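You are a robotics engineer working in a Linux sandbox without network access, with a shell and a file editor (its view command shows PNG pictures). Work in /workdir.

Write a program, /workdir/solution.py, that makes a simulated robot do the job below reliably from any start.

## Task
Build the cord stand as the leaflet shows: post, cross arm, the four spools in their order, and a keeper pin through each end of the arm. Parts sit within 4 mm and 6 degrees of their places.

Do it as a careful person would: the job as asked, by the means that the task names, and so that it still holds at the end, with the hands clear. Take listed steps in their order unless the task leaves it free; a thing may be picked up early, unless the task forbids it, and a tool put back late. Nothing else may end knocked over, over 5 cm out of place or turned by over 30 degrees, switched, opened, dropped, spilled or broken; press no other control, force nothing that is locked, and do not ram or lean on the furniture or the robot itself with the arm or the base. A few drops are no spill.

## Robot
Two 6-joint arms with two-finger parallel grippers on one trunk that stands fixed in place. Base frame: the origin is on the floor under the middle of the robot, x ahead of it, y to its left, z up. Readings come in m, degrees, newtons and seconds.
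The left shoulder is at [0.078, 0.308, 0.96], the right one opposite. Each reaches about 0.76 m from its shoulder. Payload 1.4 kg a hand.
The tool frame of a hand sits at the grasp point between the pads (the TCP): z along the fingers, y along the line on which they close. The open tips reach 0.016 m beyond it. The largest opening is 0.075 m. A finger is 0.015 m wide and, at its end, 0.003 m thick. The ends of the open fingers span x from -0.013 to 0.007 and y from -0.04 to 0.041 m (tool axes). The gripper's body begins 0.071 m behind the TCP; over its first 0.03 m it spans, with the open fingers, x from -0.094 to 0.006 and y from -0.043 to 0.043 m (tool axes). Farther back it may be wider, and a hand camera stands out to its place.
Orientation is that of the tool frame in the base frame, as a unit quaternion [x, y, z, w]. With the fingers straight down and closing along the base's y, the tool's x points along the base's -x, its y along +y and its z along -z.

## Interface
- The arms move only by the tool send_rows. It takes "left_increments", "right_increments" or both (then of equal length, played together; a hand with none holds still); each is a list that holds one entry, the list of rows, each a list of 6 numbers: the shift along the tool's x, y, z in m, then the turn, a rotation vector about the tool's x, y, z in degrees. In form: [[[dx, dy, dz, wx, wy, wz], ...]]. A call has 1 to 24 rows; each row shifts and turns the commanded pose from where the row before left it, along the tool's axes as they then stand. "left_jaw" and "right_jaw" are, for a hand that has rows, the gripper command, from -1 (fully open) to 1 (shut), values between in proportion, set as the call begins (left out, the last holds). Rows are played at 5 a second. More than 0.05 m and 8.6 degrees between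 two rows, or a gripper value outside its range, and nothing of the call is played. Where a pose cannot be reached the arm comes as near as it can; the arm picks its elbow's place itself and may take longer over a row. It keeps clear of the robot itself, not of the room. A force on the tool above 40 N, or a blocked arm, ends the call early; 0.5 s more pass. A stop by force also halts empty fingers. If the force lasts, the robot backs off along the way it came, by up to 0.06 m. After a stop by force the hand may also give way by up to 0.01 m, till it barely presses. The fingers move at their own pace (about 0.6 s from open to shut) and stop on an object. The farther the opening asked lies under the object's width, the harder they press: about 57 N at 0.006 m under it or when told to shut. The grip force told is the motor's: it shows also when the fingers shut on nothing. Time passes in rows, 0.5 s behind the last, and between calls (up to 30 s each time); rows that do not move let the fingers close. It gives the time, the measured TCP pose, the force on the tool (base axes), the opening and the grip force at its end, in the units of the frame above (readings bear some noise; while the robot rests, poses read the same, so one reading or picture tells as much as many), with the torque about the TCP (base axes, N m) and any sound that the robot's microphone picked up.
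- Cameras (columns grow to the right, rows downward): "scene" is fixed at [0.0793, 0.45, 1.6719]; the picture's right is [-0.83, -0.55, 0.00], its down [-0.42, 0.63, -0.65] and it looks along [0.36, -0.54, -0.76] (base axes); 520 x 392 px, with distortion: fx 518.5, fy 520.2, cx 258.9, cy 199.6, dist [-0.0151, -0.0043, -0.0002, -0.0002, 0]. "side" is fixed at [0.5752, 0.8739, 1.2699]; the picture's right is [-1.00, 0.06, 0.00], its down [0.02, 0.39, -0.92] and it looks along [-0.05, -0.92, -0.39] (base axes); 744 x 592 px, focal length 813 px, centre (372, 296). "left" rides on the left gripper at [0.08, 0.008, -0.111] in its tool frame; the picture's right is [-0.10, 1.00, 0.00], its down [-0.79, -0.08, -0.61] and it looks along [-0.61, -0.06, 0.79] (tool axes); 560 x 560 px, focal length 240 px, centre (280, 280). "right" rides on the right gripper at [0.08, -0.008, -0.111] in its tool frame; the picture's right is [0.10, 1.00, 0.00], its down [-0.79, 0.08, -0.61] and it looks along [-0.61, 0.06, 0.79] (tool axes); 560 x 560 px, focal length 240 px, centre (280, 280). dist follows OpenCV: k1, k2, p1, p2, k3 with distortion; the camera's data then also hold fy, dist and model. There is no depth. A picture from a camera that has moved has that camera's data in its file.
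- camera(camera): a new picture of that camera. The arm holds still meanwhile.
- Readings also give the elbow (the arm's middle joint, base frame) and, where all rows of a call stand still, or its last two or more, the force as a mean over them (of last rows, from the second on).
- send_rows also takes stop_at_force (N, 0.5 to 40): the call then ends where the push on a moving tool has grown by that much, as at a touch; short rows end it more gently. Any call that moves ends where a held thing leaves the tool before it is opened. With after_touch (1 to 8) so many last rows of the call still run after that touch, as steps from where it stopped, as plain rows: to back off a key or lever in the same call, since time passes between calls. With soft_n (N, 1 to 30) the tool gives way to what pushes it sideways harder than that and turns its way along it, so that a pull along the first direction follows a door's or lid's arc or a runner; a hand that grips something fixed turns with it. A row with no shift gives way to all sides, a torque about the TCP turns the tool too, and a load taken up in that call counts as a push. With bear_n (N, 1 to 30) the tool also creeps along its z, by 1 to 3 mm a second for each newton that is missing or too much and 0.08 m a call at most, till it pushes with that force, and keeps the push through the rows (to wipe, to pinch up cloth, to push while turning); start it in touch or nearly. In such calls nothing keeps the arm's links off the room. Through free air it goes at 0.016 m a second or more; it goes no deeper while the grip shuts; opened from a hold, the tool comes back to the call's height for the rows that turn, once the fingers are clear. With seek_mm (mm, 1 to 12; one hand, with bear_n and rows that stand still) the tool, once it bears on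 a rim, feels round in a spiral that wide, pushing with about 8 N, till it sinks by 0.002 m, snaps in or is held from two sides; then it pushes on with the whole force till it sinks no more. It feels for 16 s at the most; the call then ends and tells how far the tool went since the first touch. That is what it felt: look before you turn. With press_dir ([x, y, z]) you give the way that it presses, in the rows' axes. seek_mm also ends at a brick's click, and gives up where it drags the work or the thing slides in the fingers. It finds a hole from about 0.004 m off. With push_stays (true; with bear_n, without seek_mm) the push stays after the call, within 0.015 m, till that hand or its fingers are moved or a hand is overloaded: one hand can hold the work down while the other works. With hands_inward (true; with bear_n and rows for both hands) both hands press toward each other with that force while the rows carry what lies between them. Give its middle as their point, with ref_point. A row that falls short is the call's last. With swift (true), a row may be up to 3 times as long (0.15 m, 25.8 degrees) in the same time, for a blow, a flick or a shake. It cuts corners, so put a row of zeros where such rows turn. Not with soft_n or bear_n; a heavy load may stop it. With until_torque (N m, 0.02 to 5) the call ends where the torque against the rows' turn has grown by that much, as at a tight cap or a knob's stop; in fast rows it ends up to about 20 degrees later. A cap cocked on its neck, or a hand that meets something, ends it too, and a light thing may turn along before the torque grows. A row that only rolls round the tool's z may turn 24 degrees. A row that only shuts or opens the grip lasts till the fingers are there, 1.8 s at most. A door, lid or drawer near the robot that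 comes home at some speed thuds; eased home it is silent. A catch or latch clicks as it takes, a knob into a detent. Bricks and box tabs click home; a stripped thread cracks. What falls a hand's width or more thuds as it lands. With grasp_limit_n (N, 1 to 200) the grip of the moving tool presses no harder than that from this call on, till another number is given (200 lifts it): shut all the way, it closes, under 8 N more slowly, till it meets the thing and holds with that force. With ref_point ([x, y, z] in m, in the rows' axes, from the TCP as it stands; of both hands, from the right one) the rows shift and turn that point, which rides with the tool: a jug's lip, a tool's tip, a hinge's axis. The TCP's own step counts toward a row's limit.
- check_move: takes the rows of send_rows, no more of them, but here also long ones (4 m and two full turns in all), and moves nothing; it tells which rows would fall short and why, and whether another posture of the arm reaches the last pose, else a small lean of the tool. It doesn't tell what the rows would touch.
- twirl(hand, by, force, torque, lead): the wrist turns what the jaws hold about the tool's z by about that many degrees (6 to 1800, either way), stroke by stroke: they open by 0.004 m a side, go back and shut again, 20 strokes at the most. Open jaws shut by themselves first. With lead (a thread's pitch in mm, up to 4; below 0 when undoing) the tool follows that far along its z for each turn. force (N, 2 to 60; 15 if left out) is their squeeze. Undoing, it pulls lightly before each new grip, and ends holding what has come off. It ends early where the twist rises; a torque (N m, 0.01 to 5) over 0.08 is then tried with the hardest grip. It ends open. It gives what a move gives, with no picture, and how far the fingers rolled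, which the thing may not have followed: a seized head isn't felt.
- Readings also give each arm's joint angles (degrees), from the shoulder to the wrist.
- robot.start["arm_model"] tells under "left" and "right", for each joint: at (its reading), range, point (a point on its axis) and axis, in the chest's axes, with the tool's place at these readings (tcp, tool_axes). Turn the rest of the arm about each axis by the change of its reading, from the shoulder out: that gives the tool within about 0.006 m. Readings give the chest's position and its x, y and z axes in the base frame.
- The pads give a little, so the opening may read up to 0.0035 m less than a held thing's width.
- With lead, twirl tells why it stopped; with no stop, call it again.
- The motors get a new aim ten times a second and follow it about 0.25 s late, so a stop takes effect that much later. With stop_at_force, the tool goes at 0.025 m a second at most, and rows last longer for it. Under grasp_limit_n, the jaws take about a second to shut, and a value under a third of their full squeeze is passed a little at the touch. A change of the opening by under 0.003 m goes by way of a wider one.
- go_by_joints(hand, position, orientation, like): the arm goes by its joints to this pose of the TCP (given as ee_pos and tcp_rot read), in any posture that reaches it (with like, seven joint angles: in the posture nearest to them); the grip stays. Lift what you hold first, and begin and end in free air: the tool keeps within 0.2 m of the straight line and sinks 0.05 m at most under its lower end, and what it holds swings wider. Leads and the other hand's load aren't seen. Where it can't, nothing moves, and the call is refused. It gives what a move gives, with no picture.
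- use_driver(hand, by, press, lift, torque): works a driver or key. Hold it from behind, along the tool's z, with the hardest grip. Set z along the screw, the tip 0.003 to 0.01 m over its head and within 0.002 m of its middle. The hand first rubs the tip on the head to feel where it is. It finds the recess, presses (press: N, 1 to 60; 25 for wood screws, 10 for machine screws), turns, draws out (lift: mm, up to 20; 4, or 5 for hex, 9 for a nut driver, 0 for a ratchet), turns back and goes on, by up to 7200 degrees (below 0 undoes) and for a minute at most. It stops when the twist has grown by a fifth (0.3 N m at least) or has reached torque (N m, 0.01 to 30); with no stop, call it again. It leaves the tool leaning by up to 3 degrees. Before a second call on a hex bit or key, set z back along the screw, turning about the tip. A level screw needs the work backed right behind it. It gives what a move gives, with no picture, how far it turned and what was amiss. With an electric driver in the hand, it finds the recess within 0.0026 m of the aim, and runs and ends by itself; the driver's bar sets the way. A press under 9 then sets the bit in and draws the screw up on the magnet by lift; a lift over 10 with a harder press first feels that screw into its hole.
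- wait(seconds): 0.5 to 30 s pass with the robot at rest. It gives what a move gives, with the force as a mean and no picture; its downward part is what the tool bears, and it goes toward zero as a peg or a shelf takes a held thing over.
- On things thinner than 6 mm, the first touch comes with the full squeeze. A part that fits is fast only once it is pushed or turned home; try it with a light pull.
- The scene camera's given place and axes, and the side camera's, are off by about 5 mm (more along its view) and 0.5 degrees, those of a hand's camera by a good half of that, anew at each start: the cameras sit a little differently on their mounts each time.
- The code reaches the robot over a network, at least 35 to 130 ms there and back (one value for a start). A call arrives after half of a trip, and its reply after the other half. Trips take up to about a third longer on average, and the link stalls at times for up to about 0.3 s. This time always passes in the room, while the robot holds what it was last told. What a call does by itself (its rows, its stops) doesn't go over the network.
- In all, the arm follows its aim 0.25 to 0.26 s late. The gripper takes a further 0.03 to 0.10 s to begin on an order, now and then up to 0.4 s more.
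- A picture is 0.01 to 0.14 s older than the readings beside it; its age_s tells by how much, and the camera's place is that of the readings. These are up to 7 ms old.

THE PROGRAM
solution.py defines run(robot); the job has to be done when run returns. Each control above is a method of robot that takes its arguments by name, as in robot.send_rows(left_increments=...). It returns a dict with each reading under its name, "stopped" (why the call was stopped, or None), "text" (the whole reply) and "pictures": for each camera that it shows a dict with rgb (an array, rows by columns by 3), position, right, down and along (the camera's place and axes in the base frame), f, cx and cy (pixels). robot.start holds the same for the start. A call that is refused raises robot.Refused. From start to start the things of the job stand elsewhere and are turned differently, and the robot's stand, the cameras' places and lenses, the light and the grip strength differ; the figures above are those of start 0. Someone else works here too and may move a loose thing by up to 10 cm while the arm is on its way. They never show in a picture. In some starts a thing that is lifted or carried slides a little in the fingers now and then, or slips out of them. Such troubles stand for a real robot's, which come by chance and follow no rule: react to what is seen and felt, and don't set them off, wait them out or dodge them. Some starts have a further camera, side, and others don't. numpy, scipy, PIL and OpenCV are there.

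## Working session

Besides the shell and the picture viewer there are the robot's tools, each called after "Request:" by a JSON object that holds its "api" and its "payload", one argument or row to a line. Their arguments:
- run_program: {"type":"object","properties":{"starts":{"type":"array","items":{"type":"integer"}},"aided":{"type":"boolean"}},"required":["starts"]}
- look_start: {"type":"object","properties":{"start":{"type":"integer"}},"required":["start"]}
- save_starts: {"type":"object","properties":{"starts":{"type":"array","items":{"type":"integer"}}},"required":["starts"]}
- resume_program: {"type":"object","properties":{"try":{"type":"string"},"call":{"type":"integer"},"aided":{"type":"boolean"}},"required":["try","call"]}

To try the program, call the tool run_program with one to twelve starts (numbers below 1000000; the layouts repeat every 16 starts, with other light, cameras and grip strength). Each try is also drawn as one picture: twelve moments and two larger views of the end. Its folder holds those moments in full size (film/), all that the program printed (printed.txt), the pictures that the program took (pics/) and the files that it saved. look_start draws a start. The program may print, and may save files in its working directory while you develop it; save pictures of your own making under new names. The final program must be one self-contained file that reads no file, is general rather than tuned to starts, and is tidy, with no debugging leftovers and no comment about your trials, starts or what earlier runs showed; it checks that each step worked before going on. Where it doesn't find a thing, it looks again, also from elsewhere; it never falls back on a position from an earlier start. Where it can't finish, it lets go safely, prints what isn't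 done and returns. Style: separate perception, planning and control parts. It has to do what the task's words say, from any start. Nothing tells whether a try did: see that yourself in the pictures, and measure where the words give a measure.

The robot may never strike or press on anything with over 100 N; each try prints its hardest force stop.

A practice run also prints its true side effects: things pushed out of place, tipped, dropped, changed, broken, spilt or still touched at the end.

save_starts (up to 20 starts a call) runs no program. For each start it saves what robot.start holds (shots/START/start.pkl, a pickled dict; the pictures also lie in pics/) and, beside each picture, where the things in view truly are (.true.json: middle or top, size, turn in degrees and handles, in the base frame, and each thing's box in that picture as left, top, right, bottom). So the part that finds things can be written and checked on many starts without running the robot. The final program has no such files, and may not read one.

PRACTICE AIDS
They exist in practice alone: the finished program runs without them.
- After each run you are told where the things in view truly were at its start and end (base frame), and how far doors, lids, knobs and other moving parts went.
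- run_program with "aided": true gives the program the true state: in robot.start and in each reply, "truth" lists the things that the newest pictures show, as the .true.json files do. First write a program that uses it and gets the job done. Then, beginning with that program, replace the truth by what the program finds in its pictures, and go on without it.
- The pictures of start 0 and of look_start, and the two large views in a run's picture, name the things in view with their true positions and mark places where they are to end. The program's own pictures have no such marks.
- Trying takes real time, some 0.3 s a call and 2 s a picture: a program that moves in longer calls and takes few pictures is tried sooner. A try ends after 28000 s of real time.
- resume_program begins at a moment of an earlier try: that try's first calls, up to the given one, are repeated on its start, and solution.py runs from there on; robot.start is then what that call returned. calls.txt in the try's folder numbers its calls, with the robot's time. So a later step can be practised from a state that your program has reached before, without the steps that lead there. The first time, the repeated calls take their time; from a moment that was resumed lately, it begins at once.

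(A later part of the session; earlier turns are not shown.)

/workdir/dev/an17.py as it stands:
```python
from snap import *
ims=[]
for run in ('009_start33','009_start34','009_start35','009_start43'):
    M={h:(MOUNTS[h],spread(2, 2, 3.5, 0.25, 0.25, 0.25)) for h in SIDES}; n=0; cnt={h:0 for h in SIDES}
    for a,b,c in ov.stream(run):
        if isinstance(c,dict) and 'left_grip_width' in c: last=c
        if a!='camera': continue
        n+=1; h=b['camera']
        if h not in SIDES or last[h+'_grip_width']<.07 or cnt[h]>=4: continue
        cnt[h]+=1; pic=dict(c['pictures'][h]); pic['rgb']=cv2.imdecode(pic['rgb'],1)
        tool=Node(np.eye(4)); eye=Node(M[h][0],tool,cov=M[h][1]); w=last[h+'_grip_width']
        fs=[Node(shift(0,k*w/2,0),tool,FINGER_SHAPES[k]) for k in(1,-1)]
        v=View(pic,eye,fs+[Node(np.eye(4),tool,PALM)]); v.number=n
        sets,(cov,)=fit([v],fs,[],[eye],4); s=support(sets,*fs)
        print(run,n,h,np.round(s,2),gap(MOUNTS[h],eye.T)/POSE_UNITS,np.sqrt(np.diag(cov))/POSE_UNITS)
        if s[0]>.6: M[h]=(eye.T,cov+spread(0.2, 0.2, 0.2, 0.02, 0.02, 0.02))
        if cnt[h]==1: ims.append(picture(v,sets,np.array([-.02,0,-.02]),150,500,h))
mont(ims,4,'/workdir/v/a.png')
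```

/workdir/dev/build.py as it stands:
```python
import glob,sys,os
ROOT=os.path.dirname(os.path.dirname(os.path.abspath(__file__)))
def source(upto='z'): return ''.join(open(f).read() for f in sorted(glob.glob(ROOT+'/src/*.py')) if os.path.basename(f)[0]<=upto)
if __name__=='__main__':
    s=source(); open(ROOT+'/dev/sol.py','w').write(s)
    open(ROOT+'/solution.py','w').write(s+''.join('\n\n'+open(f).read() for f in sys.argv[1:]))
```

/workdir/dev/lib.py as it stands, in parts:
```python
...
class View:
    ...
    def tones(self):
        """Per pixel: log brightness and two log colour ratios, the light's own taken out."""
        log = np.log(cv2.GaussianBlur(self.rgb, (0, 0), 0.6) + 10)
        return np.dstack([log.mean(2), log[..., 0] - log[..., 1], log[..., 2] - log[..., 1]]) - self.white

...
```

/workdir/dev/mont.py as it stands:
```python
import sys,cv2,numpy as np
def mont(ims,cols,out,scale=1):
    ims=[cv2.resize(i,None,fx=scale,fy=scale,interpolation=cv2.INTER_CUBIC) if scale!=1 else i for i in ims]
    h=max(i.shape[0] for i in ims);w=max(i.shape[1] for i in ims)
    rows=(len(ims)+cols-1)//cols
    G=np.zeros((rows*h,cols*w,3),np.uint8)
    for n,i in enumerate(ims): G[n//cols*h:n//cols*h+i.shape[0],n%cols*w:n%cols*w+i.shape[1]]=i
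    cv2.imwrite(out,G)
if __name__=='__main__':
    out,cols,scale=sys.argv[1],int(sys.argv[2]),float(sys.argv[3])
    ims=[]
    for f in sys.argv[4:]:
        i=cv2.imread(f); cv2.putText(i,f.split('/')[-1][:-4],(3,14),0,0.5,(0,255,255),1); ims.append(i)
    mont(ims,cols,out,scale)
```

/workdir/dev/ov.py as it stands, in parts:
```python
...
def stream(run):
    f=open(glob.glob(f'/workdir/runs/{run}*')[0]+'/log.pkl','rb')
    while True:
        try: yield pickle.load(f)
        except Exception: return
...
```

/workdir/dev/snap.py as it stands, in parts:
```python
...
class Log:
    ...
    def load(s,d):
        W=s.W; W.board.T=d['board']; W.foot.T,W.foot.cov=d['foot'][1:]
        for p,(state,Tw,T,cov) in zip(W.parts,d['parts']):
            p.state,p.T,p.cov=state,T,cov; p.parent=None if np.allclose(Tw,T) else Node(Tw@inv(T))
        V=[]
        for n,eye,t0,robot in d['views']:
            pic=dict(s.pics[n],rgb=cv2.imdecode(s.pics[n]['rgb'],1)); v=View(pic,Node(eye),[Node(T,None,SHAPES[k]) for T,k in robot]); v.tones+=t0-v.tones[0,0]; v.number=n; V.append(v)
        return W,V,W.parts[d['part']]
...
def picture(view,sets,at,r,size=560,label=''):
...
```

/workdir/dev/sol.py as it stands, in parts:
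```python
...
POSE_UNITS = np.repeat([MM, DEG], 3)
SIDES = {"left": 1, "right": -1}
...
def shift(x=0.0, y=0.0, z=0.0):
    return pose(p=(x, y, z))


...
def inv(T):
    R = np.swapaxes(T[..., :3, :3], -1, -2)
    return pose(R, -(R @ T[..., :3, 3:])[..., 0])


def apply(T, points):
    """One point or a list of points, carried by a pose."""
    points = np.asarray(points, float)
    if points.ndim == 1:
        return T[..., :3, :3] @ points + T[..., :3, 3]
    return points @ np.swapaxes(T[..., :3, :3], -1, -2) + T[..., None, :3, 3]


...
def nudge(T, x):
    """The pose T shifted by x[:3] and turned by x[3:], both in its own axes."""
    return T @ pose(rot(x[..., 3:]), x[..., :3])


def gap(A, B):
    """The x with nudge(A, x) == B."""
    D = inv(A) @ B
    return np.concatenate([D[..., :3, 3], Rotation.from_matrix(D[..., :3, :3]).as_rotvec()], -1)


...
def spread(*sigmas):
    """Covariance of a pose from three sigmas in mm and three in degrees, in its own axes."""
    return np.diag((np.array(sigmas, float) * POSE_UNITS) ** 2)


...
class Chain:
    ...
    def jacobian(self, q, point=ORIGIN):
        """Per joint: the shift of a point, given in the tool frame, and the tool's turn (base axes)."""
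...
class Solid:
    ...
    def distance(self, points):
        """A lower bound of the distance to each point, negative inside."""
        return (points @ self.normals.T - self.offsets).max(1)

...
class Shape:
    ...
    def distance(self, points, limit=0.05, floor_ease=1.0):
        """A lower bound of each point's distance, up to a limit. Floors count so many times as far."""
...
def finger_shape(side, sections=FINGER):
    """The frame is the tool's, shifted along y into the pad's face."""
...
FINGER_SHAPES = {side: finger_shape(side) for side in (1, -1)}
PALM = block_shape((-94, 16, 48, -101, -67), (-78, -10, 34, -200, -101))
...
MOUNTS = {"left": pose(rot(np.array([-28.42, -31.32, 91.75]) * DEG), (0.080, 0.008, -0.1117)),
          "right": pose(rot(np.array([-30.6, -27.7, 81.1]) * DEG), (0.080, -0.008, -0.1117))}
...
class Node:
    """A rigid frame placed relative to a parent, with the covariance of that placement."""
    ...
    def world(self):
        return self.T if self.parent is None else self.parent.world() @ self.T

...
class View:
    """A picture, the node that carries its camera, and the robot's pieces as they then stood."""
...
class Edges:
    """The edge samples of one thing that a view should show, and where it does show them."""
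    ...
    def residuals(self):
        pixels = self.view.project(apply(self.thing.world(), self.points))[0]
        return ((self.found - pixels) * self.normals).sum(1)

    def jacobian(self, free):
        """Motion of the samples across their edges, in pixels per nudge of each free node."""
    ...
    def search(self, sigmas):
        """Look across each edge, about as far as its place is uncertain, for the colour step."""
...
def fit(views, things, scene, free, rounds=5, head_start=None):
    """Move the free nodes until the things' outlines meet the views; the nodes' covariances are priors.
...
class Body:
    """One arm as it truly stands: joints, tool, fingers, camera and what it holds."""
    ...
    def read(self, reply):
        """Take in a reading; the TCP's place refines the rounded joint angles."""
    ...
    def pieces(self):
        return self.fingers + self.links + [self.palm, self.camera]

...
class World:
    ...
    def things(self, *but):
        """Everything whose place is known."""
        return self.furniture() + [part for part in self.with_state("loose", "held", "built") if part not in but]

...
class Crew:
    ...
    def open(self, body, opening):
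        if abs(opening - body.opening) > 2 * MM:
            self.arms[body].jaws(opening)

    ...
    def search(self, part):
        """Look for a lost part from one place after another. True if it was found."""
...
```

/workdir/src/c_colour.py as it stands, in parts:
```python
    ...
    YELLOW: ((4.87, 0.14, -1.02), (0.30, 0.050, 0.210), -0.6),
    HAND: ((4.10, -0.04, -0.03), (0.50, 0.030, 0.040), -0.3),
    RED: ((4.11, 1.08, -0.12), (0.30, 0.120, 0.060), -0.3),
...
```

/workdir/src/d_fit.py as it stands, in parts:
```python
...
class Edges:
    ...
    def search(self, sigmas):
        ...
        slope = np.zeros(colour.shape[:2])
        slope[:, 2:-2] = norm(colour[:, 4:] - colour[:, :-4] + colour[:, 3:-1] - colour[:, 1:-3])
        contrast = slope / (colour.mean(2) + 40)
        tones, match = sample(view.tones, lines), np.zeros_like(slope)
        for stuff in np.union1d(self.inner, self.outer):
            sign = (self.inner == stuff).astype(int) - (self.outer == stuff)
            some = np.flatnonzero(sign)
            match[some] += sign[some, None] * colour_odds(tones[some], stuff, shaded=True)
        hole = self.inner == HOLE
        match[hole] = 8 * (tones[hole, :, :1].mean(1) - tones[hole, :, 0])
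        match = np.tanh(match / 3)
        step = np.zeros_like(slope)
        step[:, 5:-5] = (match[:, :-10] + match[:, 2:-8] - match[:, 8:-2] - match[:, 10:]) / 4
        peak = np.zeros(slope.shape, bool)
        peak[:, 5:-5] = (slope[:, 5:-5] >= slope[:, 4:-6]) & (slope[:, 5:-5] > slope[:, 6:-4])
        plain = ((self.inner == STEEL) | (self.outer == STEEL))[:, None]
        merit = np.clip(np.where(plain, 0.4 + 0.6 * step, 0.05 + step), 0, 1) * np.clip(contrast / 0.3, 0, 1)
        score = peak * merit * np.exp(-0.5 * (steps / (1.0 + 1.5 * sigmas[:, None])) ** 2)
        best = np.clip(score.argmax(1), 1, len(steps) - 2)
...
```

View /workdir/v/a.png

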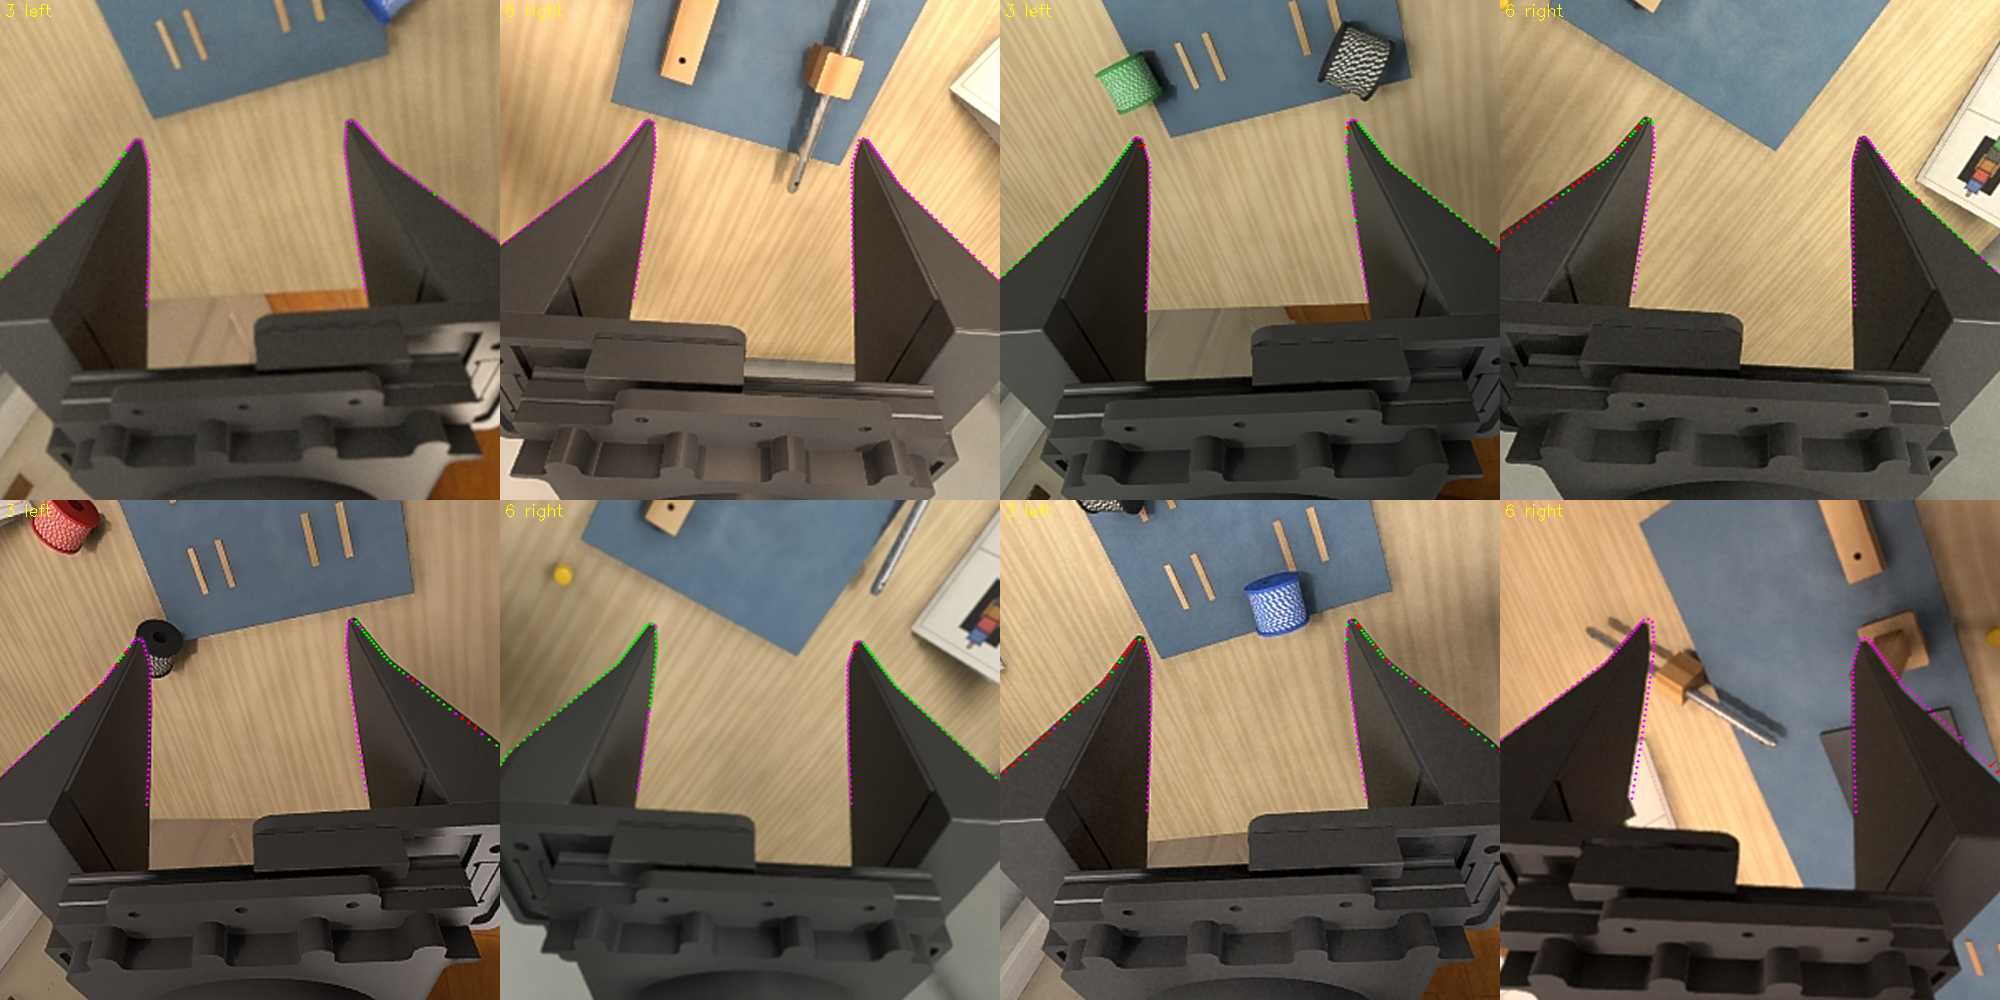

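```bash
cd /workdir; python - <<'E'
s=open('src/d_fit.py').read()
s=s.replace("""        hole = self.inner == HOLE
        match[hole] = 8 * (tones[hole, :, :1].mean(1) - tones[hole, :, 0])
""","""        dark = (self.inner == HOLE) | (self.inner == HAND)
        match[dark] = 8 * (tones[dark, :, :1].mean(1) - tones[dark, :, 0])
""")
open('src/d_fit.py','w').write(s)
s=open('src/c_colour.py').read()
s=s.replace("HAND: ((4.10, -0.04, -0.03), (0.50, 0.030, 0.040), -0.3)","HAND: ((4.00, -0.01, -0.06), (0.50, 0.055, 0.075), -0.6)")
open('src/c_colour.py','w').write(s)
E
python dev/build.py dev/tail.py; python dev/an17.py; python dev/fing.py
```

```text
009_start33 3 left [  0.96 524.17] [-0.94  2.28 -0.51 -0.23 -0.06  0.23] [0.54 0.34 0.34 0.16 0.19 0.13]
009_start33 4 left [  0.88 525.24] [-0.9   2.16 -0.44 -0.27 -0.06  0.3 ] [0.51 0.29 0.28 0.13 0.18 0.11]
009_start33 5 left [  0.94 525.25] [-0.77  2.13 -0.44 -0.29 -0.1   0.33] [0.47 0.24 0.25 0.11 0.17 0.1 ]
009_start33 6 right [  0.97 549.68] [ 1.13 -0.89  0.86 -0.07  0.1  -0.2 ] [0.48 0.31 0.3  0.15 0.18 0.12]
009_start33 7 right [  0.81 549.95] [ 0.99 -0.94  0.9  -0.1   0.14 -0.24] [0.43 0.27 0.27 0.12 0.16 0.11]
009_start33 8 right [  0.9  549.97] [ 0.89 -0.98  0.89 -0.09  0.18 -0.26] [0.39 0.23 0.24 0.1  0.14 0.1 ]
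009_start33 12 left [  0.62 525.14] [-0.79  2.11 -0.47 -0.28 -0.09  0.32] [0.46 0.24 0.25 0.1  0.16 0.09]
009_start34 3 left [  0.98 550.88] [ 1.02 -1.38  0.88 -0.06  0.09  0.04] [0.47 0.32 0.3  0.15 0.17 0.12]
009_start34 4 left [  0.96 550.84] [ 0.97 -1.45  0.87 -0.1   0.11  0.05] [0.41 0.26 0.25 0.12 0.15 0.1 ]
009_start34 5 left [  0.98 551.16] [ 0.93 -1.51  0.9  -0.11  0.13  0.04] [0.37 0.22 0.22 0.1  0.13 0.09]
009_start34 6 right [  0.97 532.38] [ 1.57  3.02  1.04 -0.13  0.13 -0.17] [0.51 0.31 0.32 0.15 0.19 0.12]
009_start34 7 right [  0.97 532.75] [ 1.38  2.99  1.06 -0.13  0.2  -0.22] [0.45 0.24 0.24 0.11 0.16 0.1 ]
009_start34 8 right [  0.97 532.91] [ 1.28  2.94  1.07 -0.14  0.23 -0.25] [0.41 0.21 0.22 0.1  0.15 0.09]
009_start34 15 left [  0.64 551.2 ] [ 0.92 -1.51  0.91 -0.13  0.12  0.04] [0.36 0.24 0.23 0.1  0.13 0.09]
009_start35 3 left [  0.96 525.9 ] [ 0.84  1.44 -0.61 -0.19  0.06  0.15] [0.5  0.33 0.35 0.15 0.18 0.13]
009_start35 4 left [  0.96 526.26] [ 0.87  1.33 -0.58 -0.25  0.06  0.18] [0.43 0.27 0.27 0.12 0.16 0.11]
009_start35 5 left [  0.97 526.34] [ 0.85  1.28 -0.58 -0.26  0.07  0.18] [0.39 0.23 0.23 0.1  0.14 0.09]
009_start35 6 right [  0.98 510.89] [-3.41  0.24 -3.78  0.13 -0.25 -0.07] [0.51 0.36 0.34 0.16 0.18 0.13]
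009_start35 7 right [  0.98 510.79] [-3.38  0.23 -3.81  0.17 -0.27 -0.07] [0.44 0.27 0.27 0.12 0.16 0.11]
009_start35 8 right [  0.98 510.54] [-3.34  0.25 -3.85  0.19 -0.29 -0.06] [0.41 0.24 0.24 0.11 0.15 0.1 ]
009_start35 12 left [  0.79 526.67] [ 0.87  1.24 -0.54 -0.27  0.06  0.19] [0.37 0.22 0.25 0.09 0.13 0.09]
009_start43 3 left [  0.98 524.08] [ 2.07  1.45 -0.95 -0.05  0.11 -0.11] [0.49 0.33 0.33 0.15 0.18 0.12]
009_start43 4 left [  0.93 524.13] [ 2.04  1.43 -0.96 -0.06  0.12 -0.12] [0.43 0.27 0.27 0.12 0.16 0.1 ]
009_start43 5 left [  0.96 524.39] [ 1.96  1.38 -0.94 -0.05  0.15 -0.14] [0.39 0.23 0.24 0.1  0.14 0.09]
009_start43 6 right [  0.95 567.68] [ 1.83 -0.31  3.74 -0.06  0.15 -0.1 ] [0.49 0.3  0.31 0.14 0.18 0.12]
009_start43 7 right [  0.96 568.56] [ 1.68 -0.4   3.81 -0.07  0.2  -0.13] [0.43 0.24 0.24 0.11 0.16 0.1 ]
009_start43 8 right [  0.94 569.08] [ 1.6  -0.42  3.88 -0.08  0.23 -0.16] [0.39 0.21 0.22 0.1  0.14 0.09]
009_start43 12 left [  0.69 523.86] [ 1.95  1.41 -1.01 -0.06  0.16 -0.14] [0.39 0.24 0.24 0.1  0.14 0.09]
3 0.1414515728277212
2 0.13003305632489748
1.5 0.12510829144568886
1 0.1206934580459077
0.7 0.11823046030087284
0.5 0.11384807535159844
0.5 0.11386346351524422
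[[-70.   -62.    16.7   15.22]
 [-54.06 -51.02   9.55  20.25]
 [-14.31 -27.54   7.15   6.39]
 [ 14.45  -6.93   5.44   2.61]]
left [-0.45  0.76 -0.76 -0.04  0.01  0.2 ] [1.27 1.41 2.35 0.13 0.13 0.12]
right [ 0.21 -0.54  0.86  0.06 -0.01 -0.17] [1.04 0.98 3.05 0.13 0.19 0.11]
```

```bash
cd /workdir; cat > dev/fing2.py <<'E'
from snap import *
F=np.array([[-70,-62,16.7,15.22],[-54.06,-51.02,9.55,20.25],[-14.31,-27.54,7.15,6.39],[14.45,-6.93,5.44,2.61]])
F0=F.copy(); hands=[]; obs=[]   # obs: (view, fingers, scene, hand index, own?)
def own_view(pic,w,H):
    fs=[Node(shift(0,k*w/2,0),H['tool'],FINGER_SHAPES[k]) for k in(1,-1)]
    v=View(pic,H['eye'],fs+[Node(np.eye(4),H['tool'],PALM)]); v.number=0; obs.append((v,fs,[],H,True)); return v,fs
def hand(h):
    tool=Node(np.eye(4)); H=dict(h=h,tool=tool,eye=Node(MOUNTS[h].copy(),tool,cov=spread(2,2,3.5,.25,.25,.25)),i=len(hands)); hands.append(H); return H
for n in range(32):
    s=pickle.load(open(f'shots/{n}/start.pkl','rb')) if (pickle:=ov.pickle) else 0
    for h in SIDES:
        H=hand(h); v,fs=own_view(s['pictures'][h],s[h+'_grip_width'],H); fit([v],fs,[],[v.eye],4)
for run in ('009_start33','009_start34','009_start35','009_start43'):
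    Hs={h:hand(h) for h in SIDES}; cnt={h:0 for h in SIDES}
    for a,b,c in ov.stream(run):
        if isinstance(c,dict) and 'left_grip_width' in c: last=c
        if a!='camera' or b['camera'] not in SIDES or cnt[b['camera']]>=2: continue
        h=b['camera']; cnt[h]+=1; pic=dict(c['pictures'][h]); pic['rgb']=cv2.imdecode(pic['rgb'],1)
        v,fs=own_view(pic,last[h+'_grip_width'],Hs[h]); fit([v],fs,[],[v.eye],4)
    L=Log(run); seen={}
    for d in L.snaps:
        if len(d['views'])<2 or d['parts'][d['part']][0]!='held': continue
        if seen.setdefault(d['part'],0)>=2: continue
        seen[d['part']]+=1; W,V,p=L.load(d); own=V[0]; H=Hs[L.pics[own.number]['name']]
        # express the watcher's eye in the holder's eye frame
        old=own.robot[-1].T; w=2*(inv(old)@own.robot[-3].T)[1,3]
        E=own.eye.world(); V[1].eye=Node(inv(E)@V[1].eye.world(),H['eye'])
        fs=[Node(shift(0,k*w/2,0),H['tool'],FINGER_SHAPES[k]) for k in(1,-1)]
        scene=[Node(inv(E)@t.world(),H['eye'],t.shape) for t in W.things()]
        V[1].robot=fs+[Node(np.eye(4),H['tool'],PALM)]; V[1].label=f'{run[-2:]} {H["h"]} {p.name}'; obs.append((V[1],fs,scene,H,False))
par=[(0,3),(1,0),(1,3),(1,1),(2,0),(2,1),(2,2),(2,3),(3,0),(3,1),(3,2),(3,3),(1,2)]
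for it,sg in enumerate((1.5,1,1,.7,.5,.5,.5)):
    F+=np.random.rand(*F.shape)*1e-3
    sh={k:finger_shape(k,F) for k in(1,-1)}; d={k:[] for k in sh}
    for ij in par:
        G=F.copy(); G[ij]+=1e-5
        for k in sh: d[k].append((finger_shape(k,G).points-sh[k].points)/1e-5)
    n=6*len(hands)+len(par); blocks=[]; sets=[]
    for v,fs,scene,H,own in obs:
        for f,k in zip(fs,(1,-1)): f.shape=sh[k]
        for f,k in zip(fs,(1,-1)):
            e=Edges(v,f,scene); e.search(np.full(len(e.points),sg*2)); r=e.residuals(); ex=[]; sets.append(e)
            if not len(r): continue
            for dd in d[k]:
                p0=e.points; e.points=p0+dd[e.index]*1e-2; ex.append((r-e.residuals())/1e-2); e.points=p0
            blocks.append((np.r_[6*H['i']+np.arange(6),6*len(hands)+np.arange(len(par))],np.c_[e.jacobian([H['eye']]),np.array(ex).T],r,e.weights*e.trust/.25*(1 if own else 4*(e.points[:,2]>-.03)),own))
    prior=np.r_[np.tile(1/(np.array([1.5,1.5,3,.25,.25,.25])*POSE_UNITS)**2,len(hands)),np.full(len(par),1/2.**2)]
    back=np.r_[np.concatenate([gap(H['eye'].T,MOUNTS[H['h']]) for H in hands]),[(F0-F)[ij] for ij in par]]; x=np.zeros(n)
    for sc in(2,1,.5):
        A=np.diag(prior); g=prior*back
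        for c,J,r,w,own in blocks:
            ww=w/(1+((r-J@x[c])/(.4+sc*sg))**2)**2; A[np.ix_(c,c)]+=J.T@(J*ww[:,None]); g[c]+=J.T@(ww*r)
        x=np.linalg.solve(A,g)
    for H in hands: H['eye'].T=nudge(H['eye'].T,x[6*H['i']:6*H['i']+6])
    for j,ij in enumerate(par): F[ij]+=x[6*len(hands)+j]
    print(sg,[np.median(np.abs(np.concatenate([(r-J@x[c])[w>.3] for c,J,r,w,o in blocks if o==own]))) for own in (True,False)])
print(F)
for h in SIDES:
    X=np.array([gap(MOUNTS[h],H['eye'].T)/POSE_UNITS for H in hands if H['h']==h]); print(h,X.mean(0),X.std(0))
mont([picture(v,sets,np.array([-.01,0,-.005]),50,400,v.label) for v,fs,sc,H,own in obs if not own][::2][:20],5,'/workdir/v/a.png')
E
time python dev/fing2.py
```

```text
1.5 [np.float64(0.16650095531814713), np.float64(1.0038820278356162)]
1 [np.float64(0.15784448733970216), np.float64(0.8308710827139327)]
1 [np.float64(0.1577213906874834), np.float64(0.7692956408556803)]
0.7 [np.float64(0.15095976035338257), np.float64(0.6861277241050164)]
0.5 [np.float64(0.14471444508487635), np.float64(0.7010527938204223)]
0.5 [np.float64(0.14303496515051434), np.float64(0.6957048005416666)]
0.5 [np.float64(0.14266230323009133), np.float64(0.6959731351879026)]
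[[-70.   -62.    16.7   15.66]
 [-52.83 -49.63   8.55  21.43]
 [-12.61 -26.56   6.16   7.35]
 [ 14.25  -6.1    6.1    2.48]]
left [-0.07  0.41 -0.46 -0.04 -0.01  0.1 ] [1.31 1.57 2.6  0.18 0.18 0.13]
right [ 0.08 -0.48  0.36  0.03 -0.   -0.08] [1.2  1.41 2.57 0.13 0.22 0.16]
real	0m11.525s
user	0m11.511s
sys	0m0.904s
```

View /workdir/v/a.png

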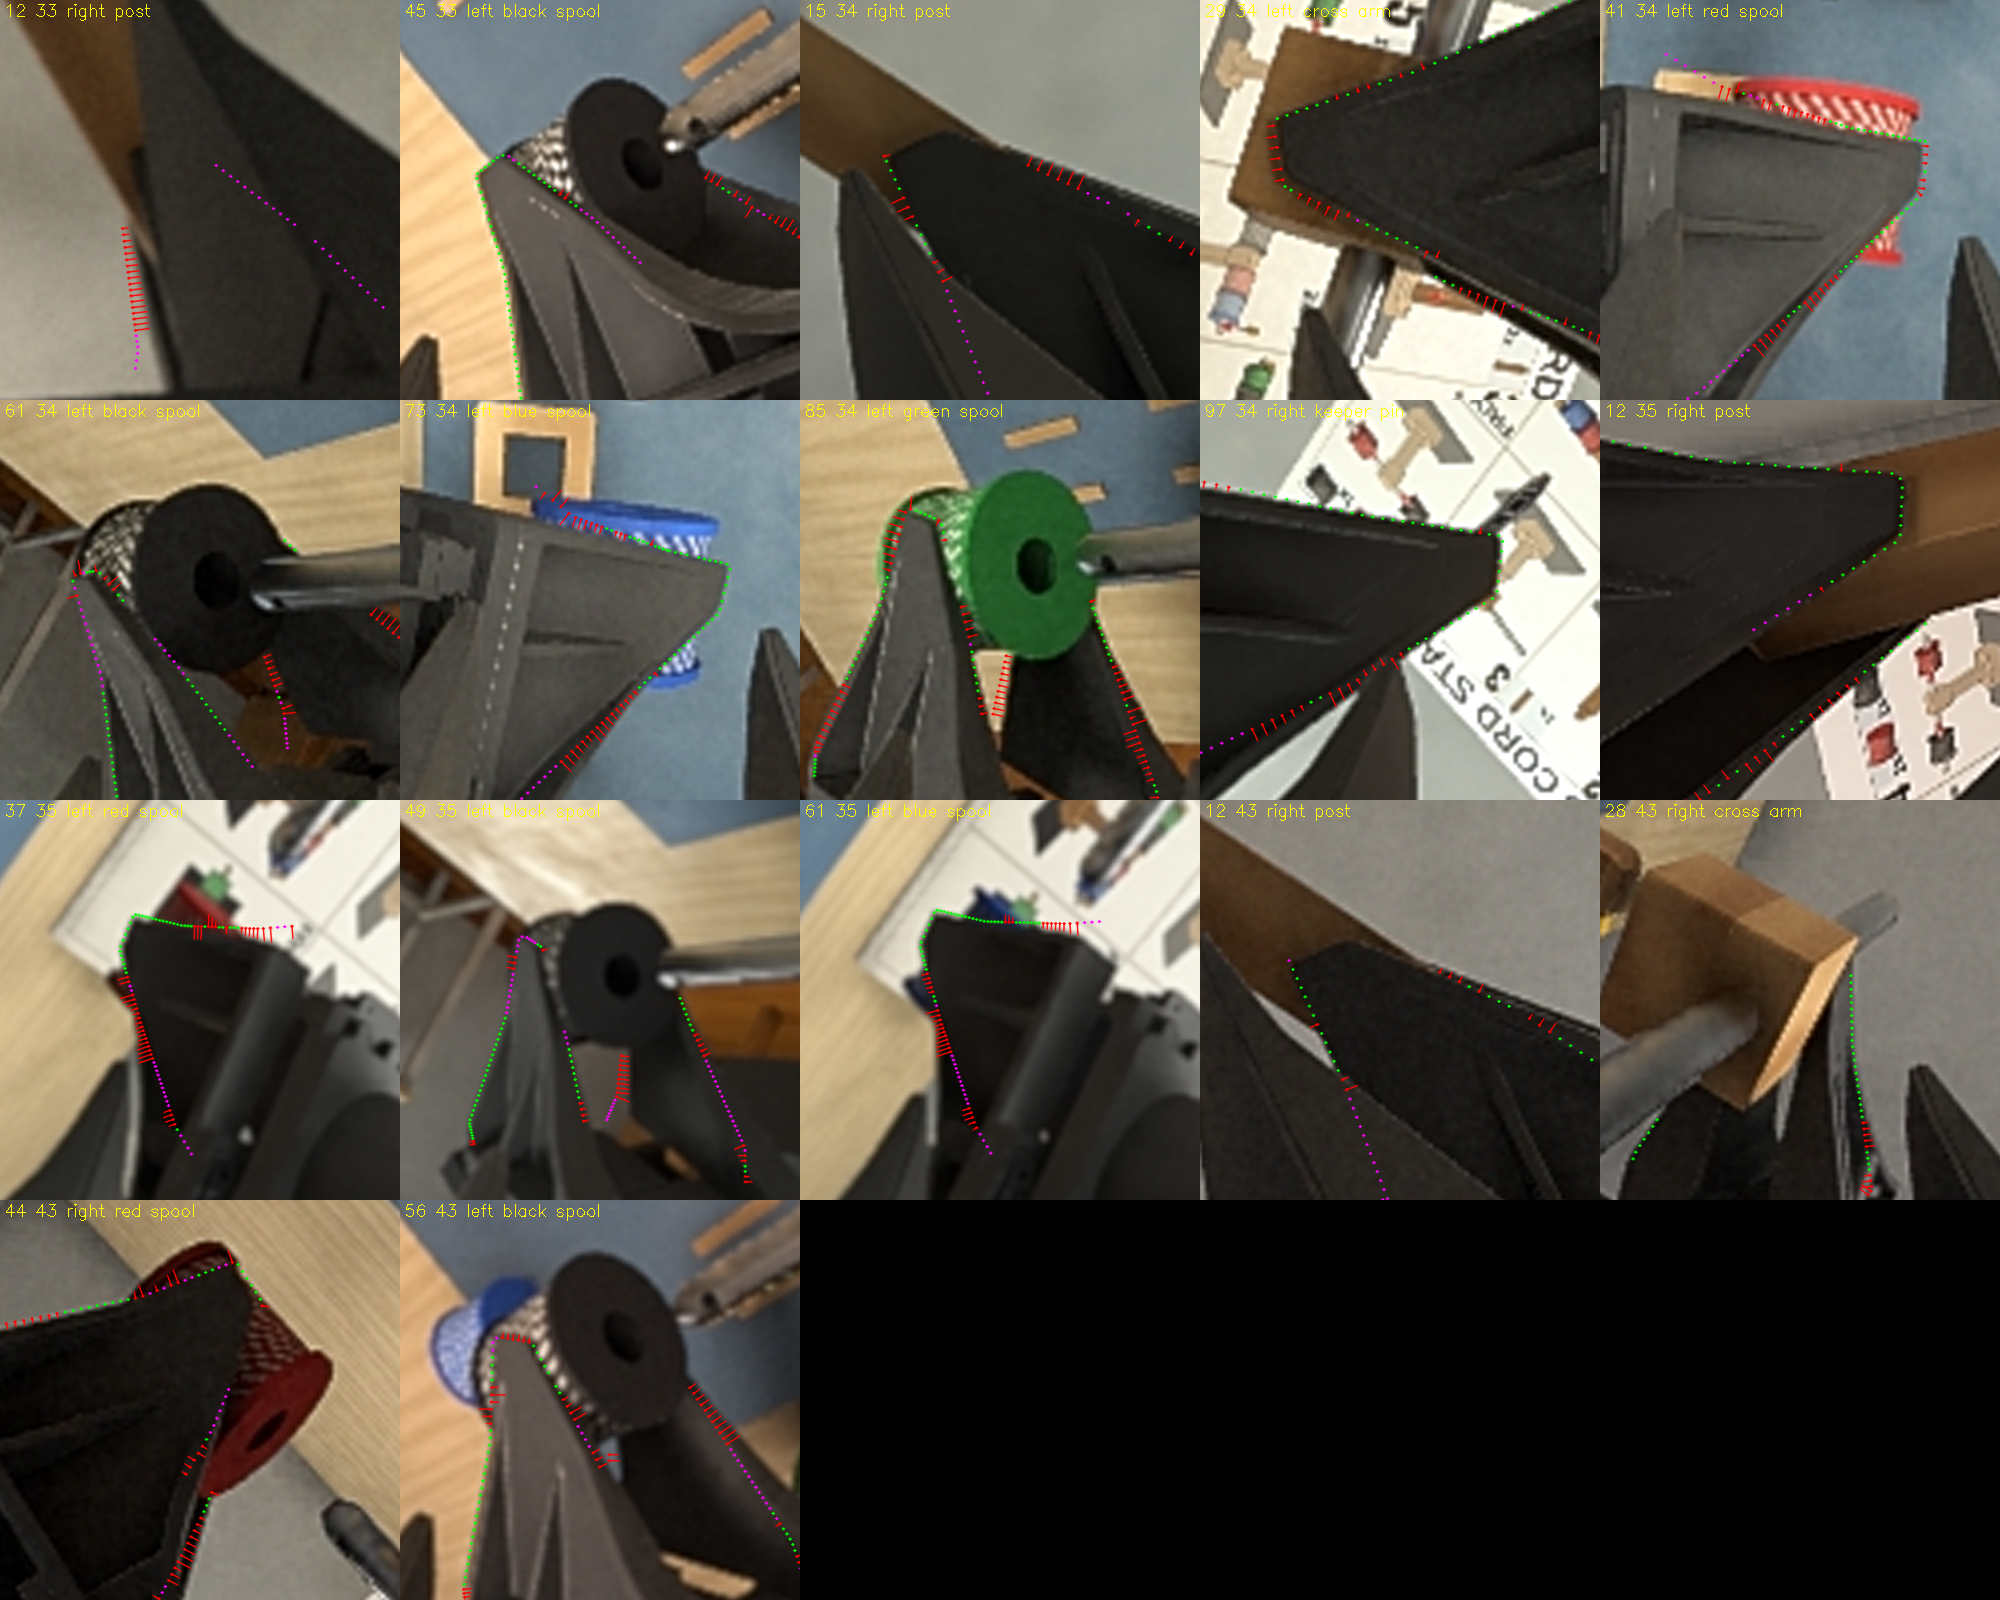

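```bash
cd /workdir; cat dev/an13.py; grep -n "text" runs/009_start*/notes.txt | cut -c1-330 | head -30
```

```text
import sys; sys.path.insert(0,'dev')
from an11 import *
ALL=[]
for run in sys.argv[1:]:
  D=data(run)
  for side in SIDES:
    for k,d in enumerate(D):
        if d['side']!=side or d['jaw'] or d['stopped'] or not 5<=len(d['cmd'])<=24 or np.abs(d['force']).max()>3.5: continue
        last=d['cmd'][-2]; mid=d['cmd'][-1]; way=np.sign(np.round((last-mid)/DEG,3))
        seq=np.vstack([d['prev'],d['cmd'][:-1]])
        if np.isnan(seq).any(): continue
        ok=(way!=0)&~(np.diff(seq,axis=0)*way<-1e-4).any(0)&((d['q1']-d['q0'])*way>.3*DEG)
        ALL.append(dict(run=run+side,k=k,ok=ok,way=way,t=d['chain'].weight_torque(d['q1']),lag=(last-d['q1'])/DEG,J=d['chain'].jacobian(d['q1']),held=d['held'],dq=(d['q1']-d['q0'])/DEG,n=len(seq),last_step=(seq[-4]-seq[-5])/DEG))
runs=sorted({a['run'] for a in ALL}); n=len(runs)
for j in range(6):
    S=[a for a in ALL if a['ok'][j]]
    X=np.array([np.r_[a['way'][j],a['way'][j]*abs(a['t'][j]),1,a['t'][j],a['last_step'][j],a['way'][j]*np.eye(n)[runs.index(a['run'])],np.eye(n)[runs.index(a['run'])]] for a in S]); y=np.array([a['lag'][j] for a in S]); w=np.ones(len(y))
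    for _ in range(6):
        c=np.linalg.solve(X.T@(X*w[:,None])+np.diag([1e-3]*5+[2]*(2*n)),X.T@(w*y)); r=y-X@c; w=1/(1+(r/.4)**2)
    for a,x in zip(S,r): a.setdefault('r',np.full(6,np.nan))[j]=x
    print(j,len(y),'F0 Ft D0 Dt step',c[:5].round(3),'Fvar %.2f Dvar %.2f'%(c[5:5+n].std(),c[5+n:].std()),'mad %.2f'%(1.48*np.median(abs(r))))
S=[a for a in ALL if a['ok'][:4].all()]
R=np.array([a['r'] for a in S]); print(len(S)); print(np.corrcoef(R[:,:4].T))
C=np.array([a['J'][:,:4]@a['r'][:4]*DEG/POSE_UNITS for a in S]); print('cart mad',1.48*np.median(abs(C),0),'std',C.std(0))
print('pitch sum',1.48*np.median(abs(R[:,1:4].sum(1))))
P=[(a,b) for a,b in zip(S,S[1:]) if a['run']==b['run'] and b['k']==a['k']+1]
A=np.array([np.r_[a['J'][:3,:4]@a['r'][:4],b['J'][:3,:4]@b['r'][:4]] for a,b in P]); print(len(P),np.corrcoef(A.T)[:3,3:].diagonal())
runs/009_start35/notes.txt:139:[219  405s p73] text None left hand out of reach, approached as far as the arm can: row 16 (row 16: the arm would meet the other arm; short by 0.018 m and 0.0 degrees)
runs/009_start35/notes.txt:158:[248  454s p79] text None left hand out of reach, approached as far as the arm can: row 16 (row 16: the arm would meet the other arm; short by 0.023 m and 0.0 degrees)
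runs/009_start35/notes.txt:189:[275  497s p88] text None heard: thud, thud
```

```bash
cd /workdir; cat dev/an11.py | head -16; cat > dev/an18.py <<'E'
from snap import *
B=None;n=0
for a,b,c in ov.stream('009_start35'):
    if a=='start': B={h:Body(c,h) for h in SIDES}
    if a in('send_rows','go_by_joints') and 'would meet' in c['text']:
        for h in B.values(): h.read(c)
        names=['f1','f2','upper','fore','wrist','palm','camera']
        for i,p in enumerate(B['left'].pieces()):
            print(names[i].ljust(7),np.round([q.shape.distance(apply(inv(q.world())@p.world(),p.shape.probes),.2).min()*1000 for q in B['right'].pieces()]))
        print([h.tool.T[:3,3] for h in B.values()],[h.tool.T[:3,2] for h in B.values()])
E
python dev/an18.py
```

```text
import sys; sys.path.insert(0,'dev')
from sol import *
from ov import stream
np.set_printoptions(precision=2,suppress=True,linewidth=220)
def data(run):
    rows=[];pend=None
    for a,b,c in stream(run):
        if a=='start': B={h:Body(c,h) for h in SIDES}
        elif a=='command': pend=[b,*c]; pend.append(None)
        elif a in('send_rows','go_by_joints'):
            for x in B.values(): x.read(c)
            if a=='send_rows' and pend:
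                body=B[pend[0]]; pend[-1]=dict(side=pend[0],prev=body.chain.ik(pend[1]),cmd=body.chain.ik(pend[2]),lead=pend[3],q0=pend[4],held=pend[5],q1=body.motors.copy(),chain=body.chain,jaw='grasp_limit_n' in b,stopped=c['stopped'],force=body.force,clock=c['clock'])
                if not rows or rows[-1][0] is not pend: rows.append([pend])
    return [r[0][-1] for r in rows]
if __name__=='__main__':
f1      [ 99.  41. 200.  47.  17.  22.  67.]
f2      [128.  61. 200. 127.  88.  61. 121.]
upper   [178. 200. 200.  99.  95.  79. 174.]
fore    [200. 200. 200. 114.  98. 150. 200.]
wrist   [200. 154. 200. 109.  90. 121. 183.]
palm    [143.  98. 200.  52.  39.  63. 132.]
camera  [200. 149. 200.  96.  85. 126. 188.]
[array([0.37, 0.21, 1.03]), array([0.39, 0.19, 0.89])] [array([ 0.12, -0.48, -0.87]), array([ 0.84,  0.17, -0.52])]
f1      [ 99.  40. 200.  48.  18.  23.  68.]
f2      [128.  61. 200. 128.  89.  61. 122.]
upper   [178. 200. 200.  98.  94.  79. 174.]
fore    [200. 200. 200. 111.  95. 148. 200.]
wrist   [200. 154. 200. 109.  90. 121. 183.]
palm    [143.  98. 200.  53.  39.  62. 132.]
camera  [200. 149. 200.  96.  86. 126. 188.]
[array([0.37, 0.21, 1.03]), array([0.39, 0.19, 0.9 ])] [array([ 0.13, -0.48, -0.87]), array([ 0.84,  0.16, -0.51])]
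```

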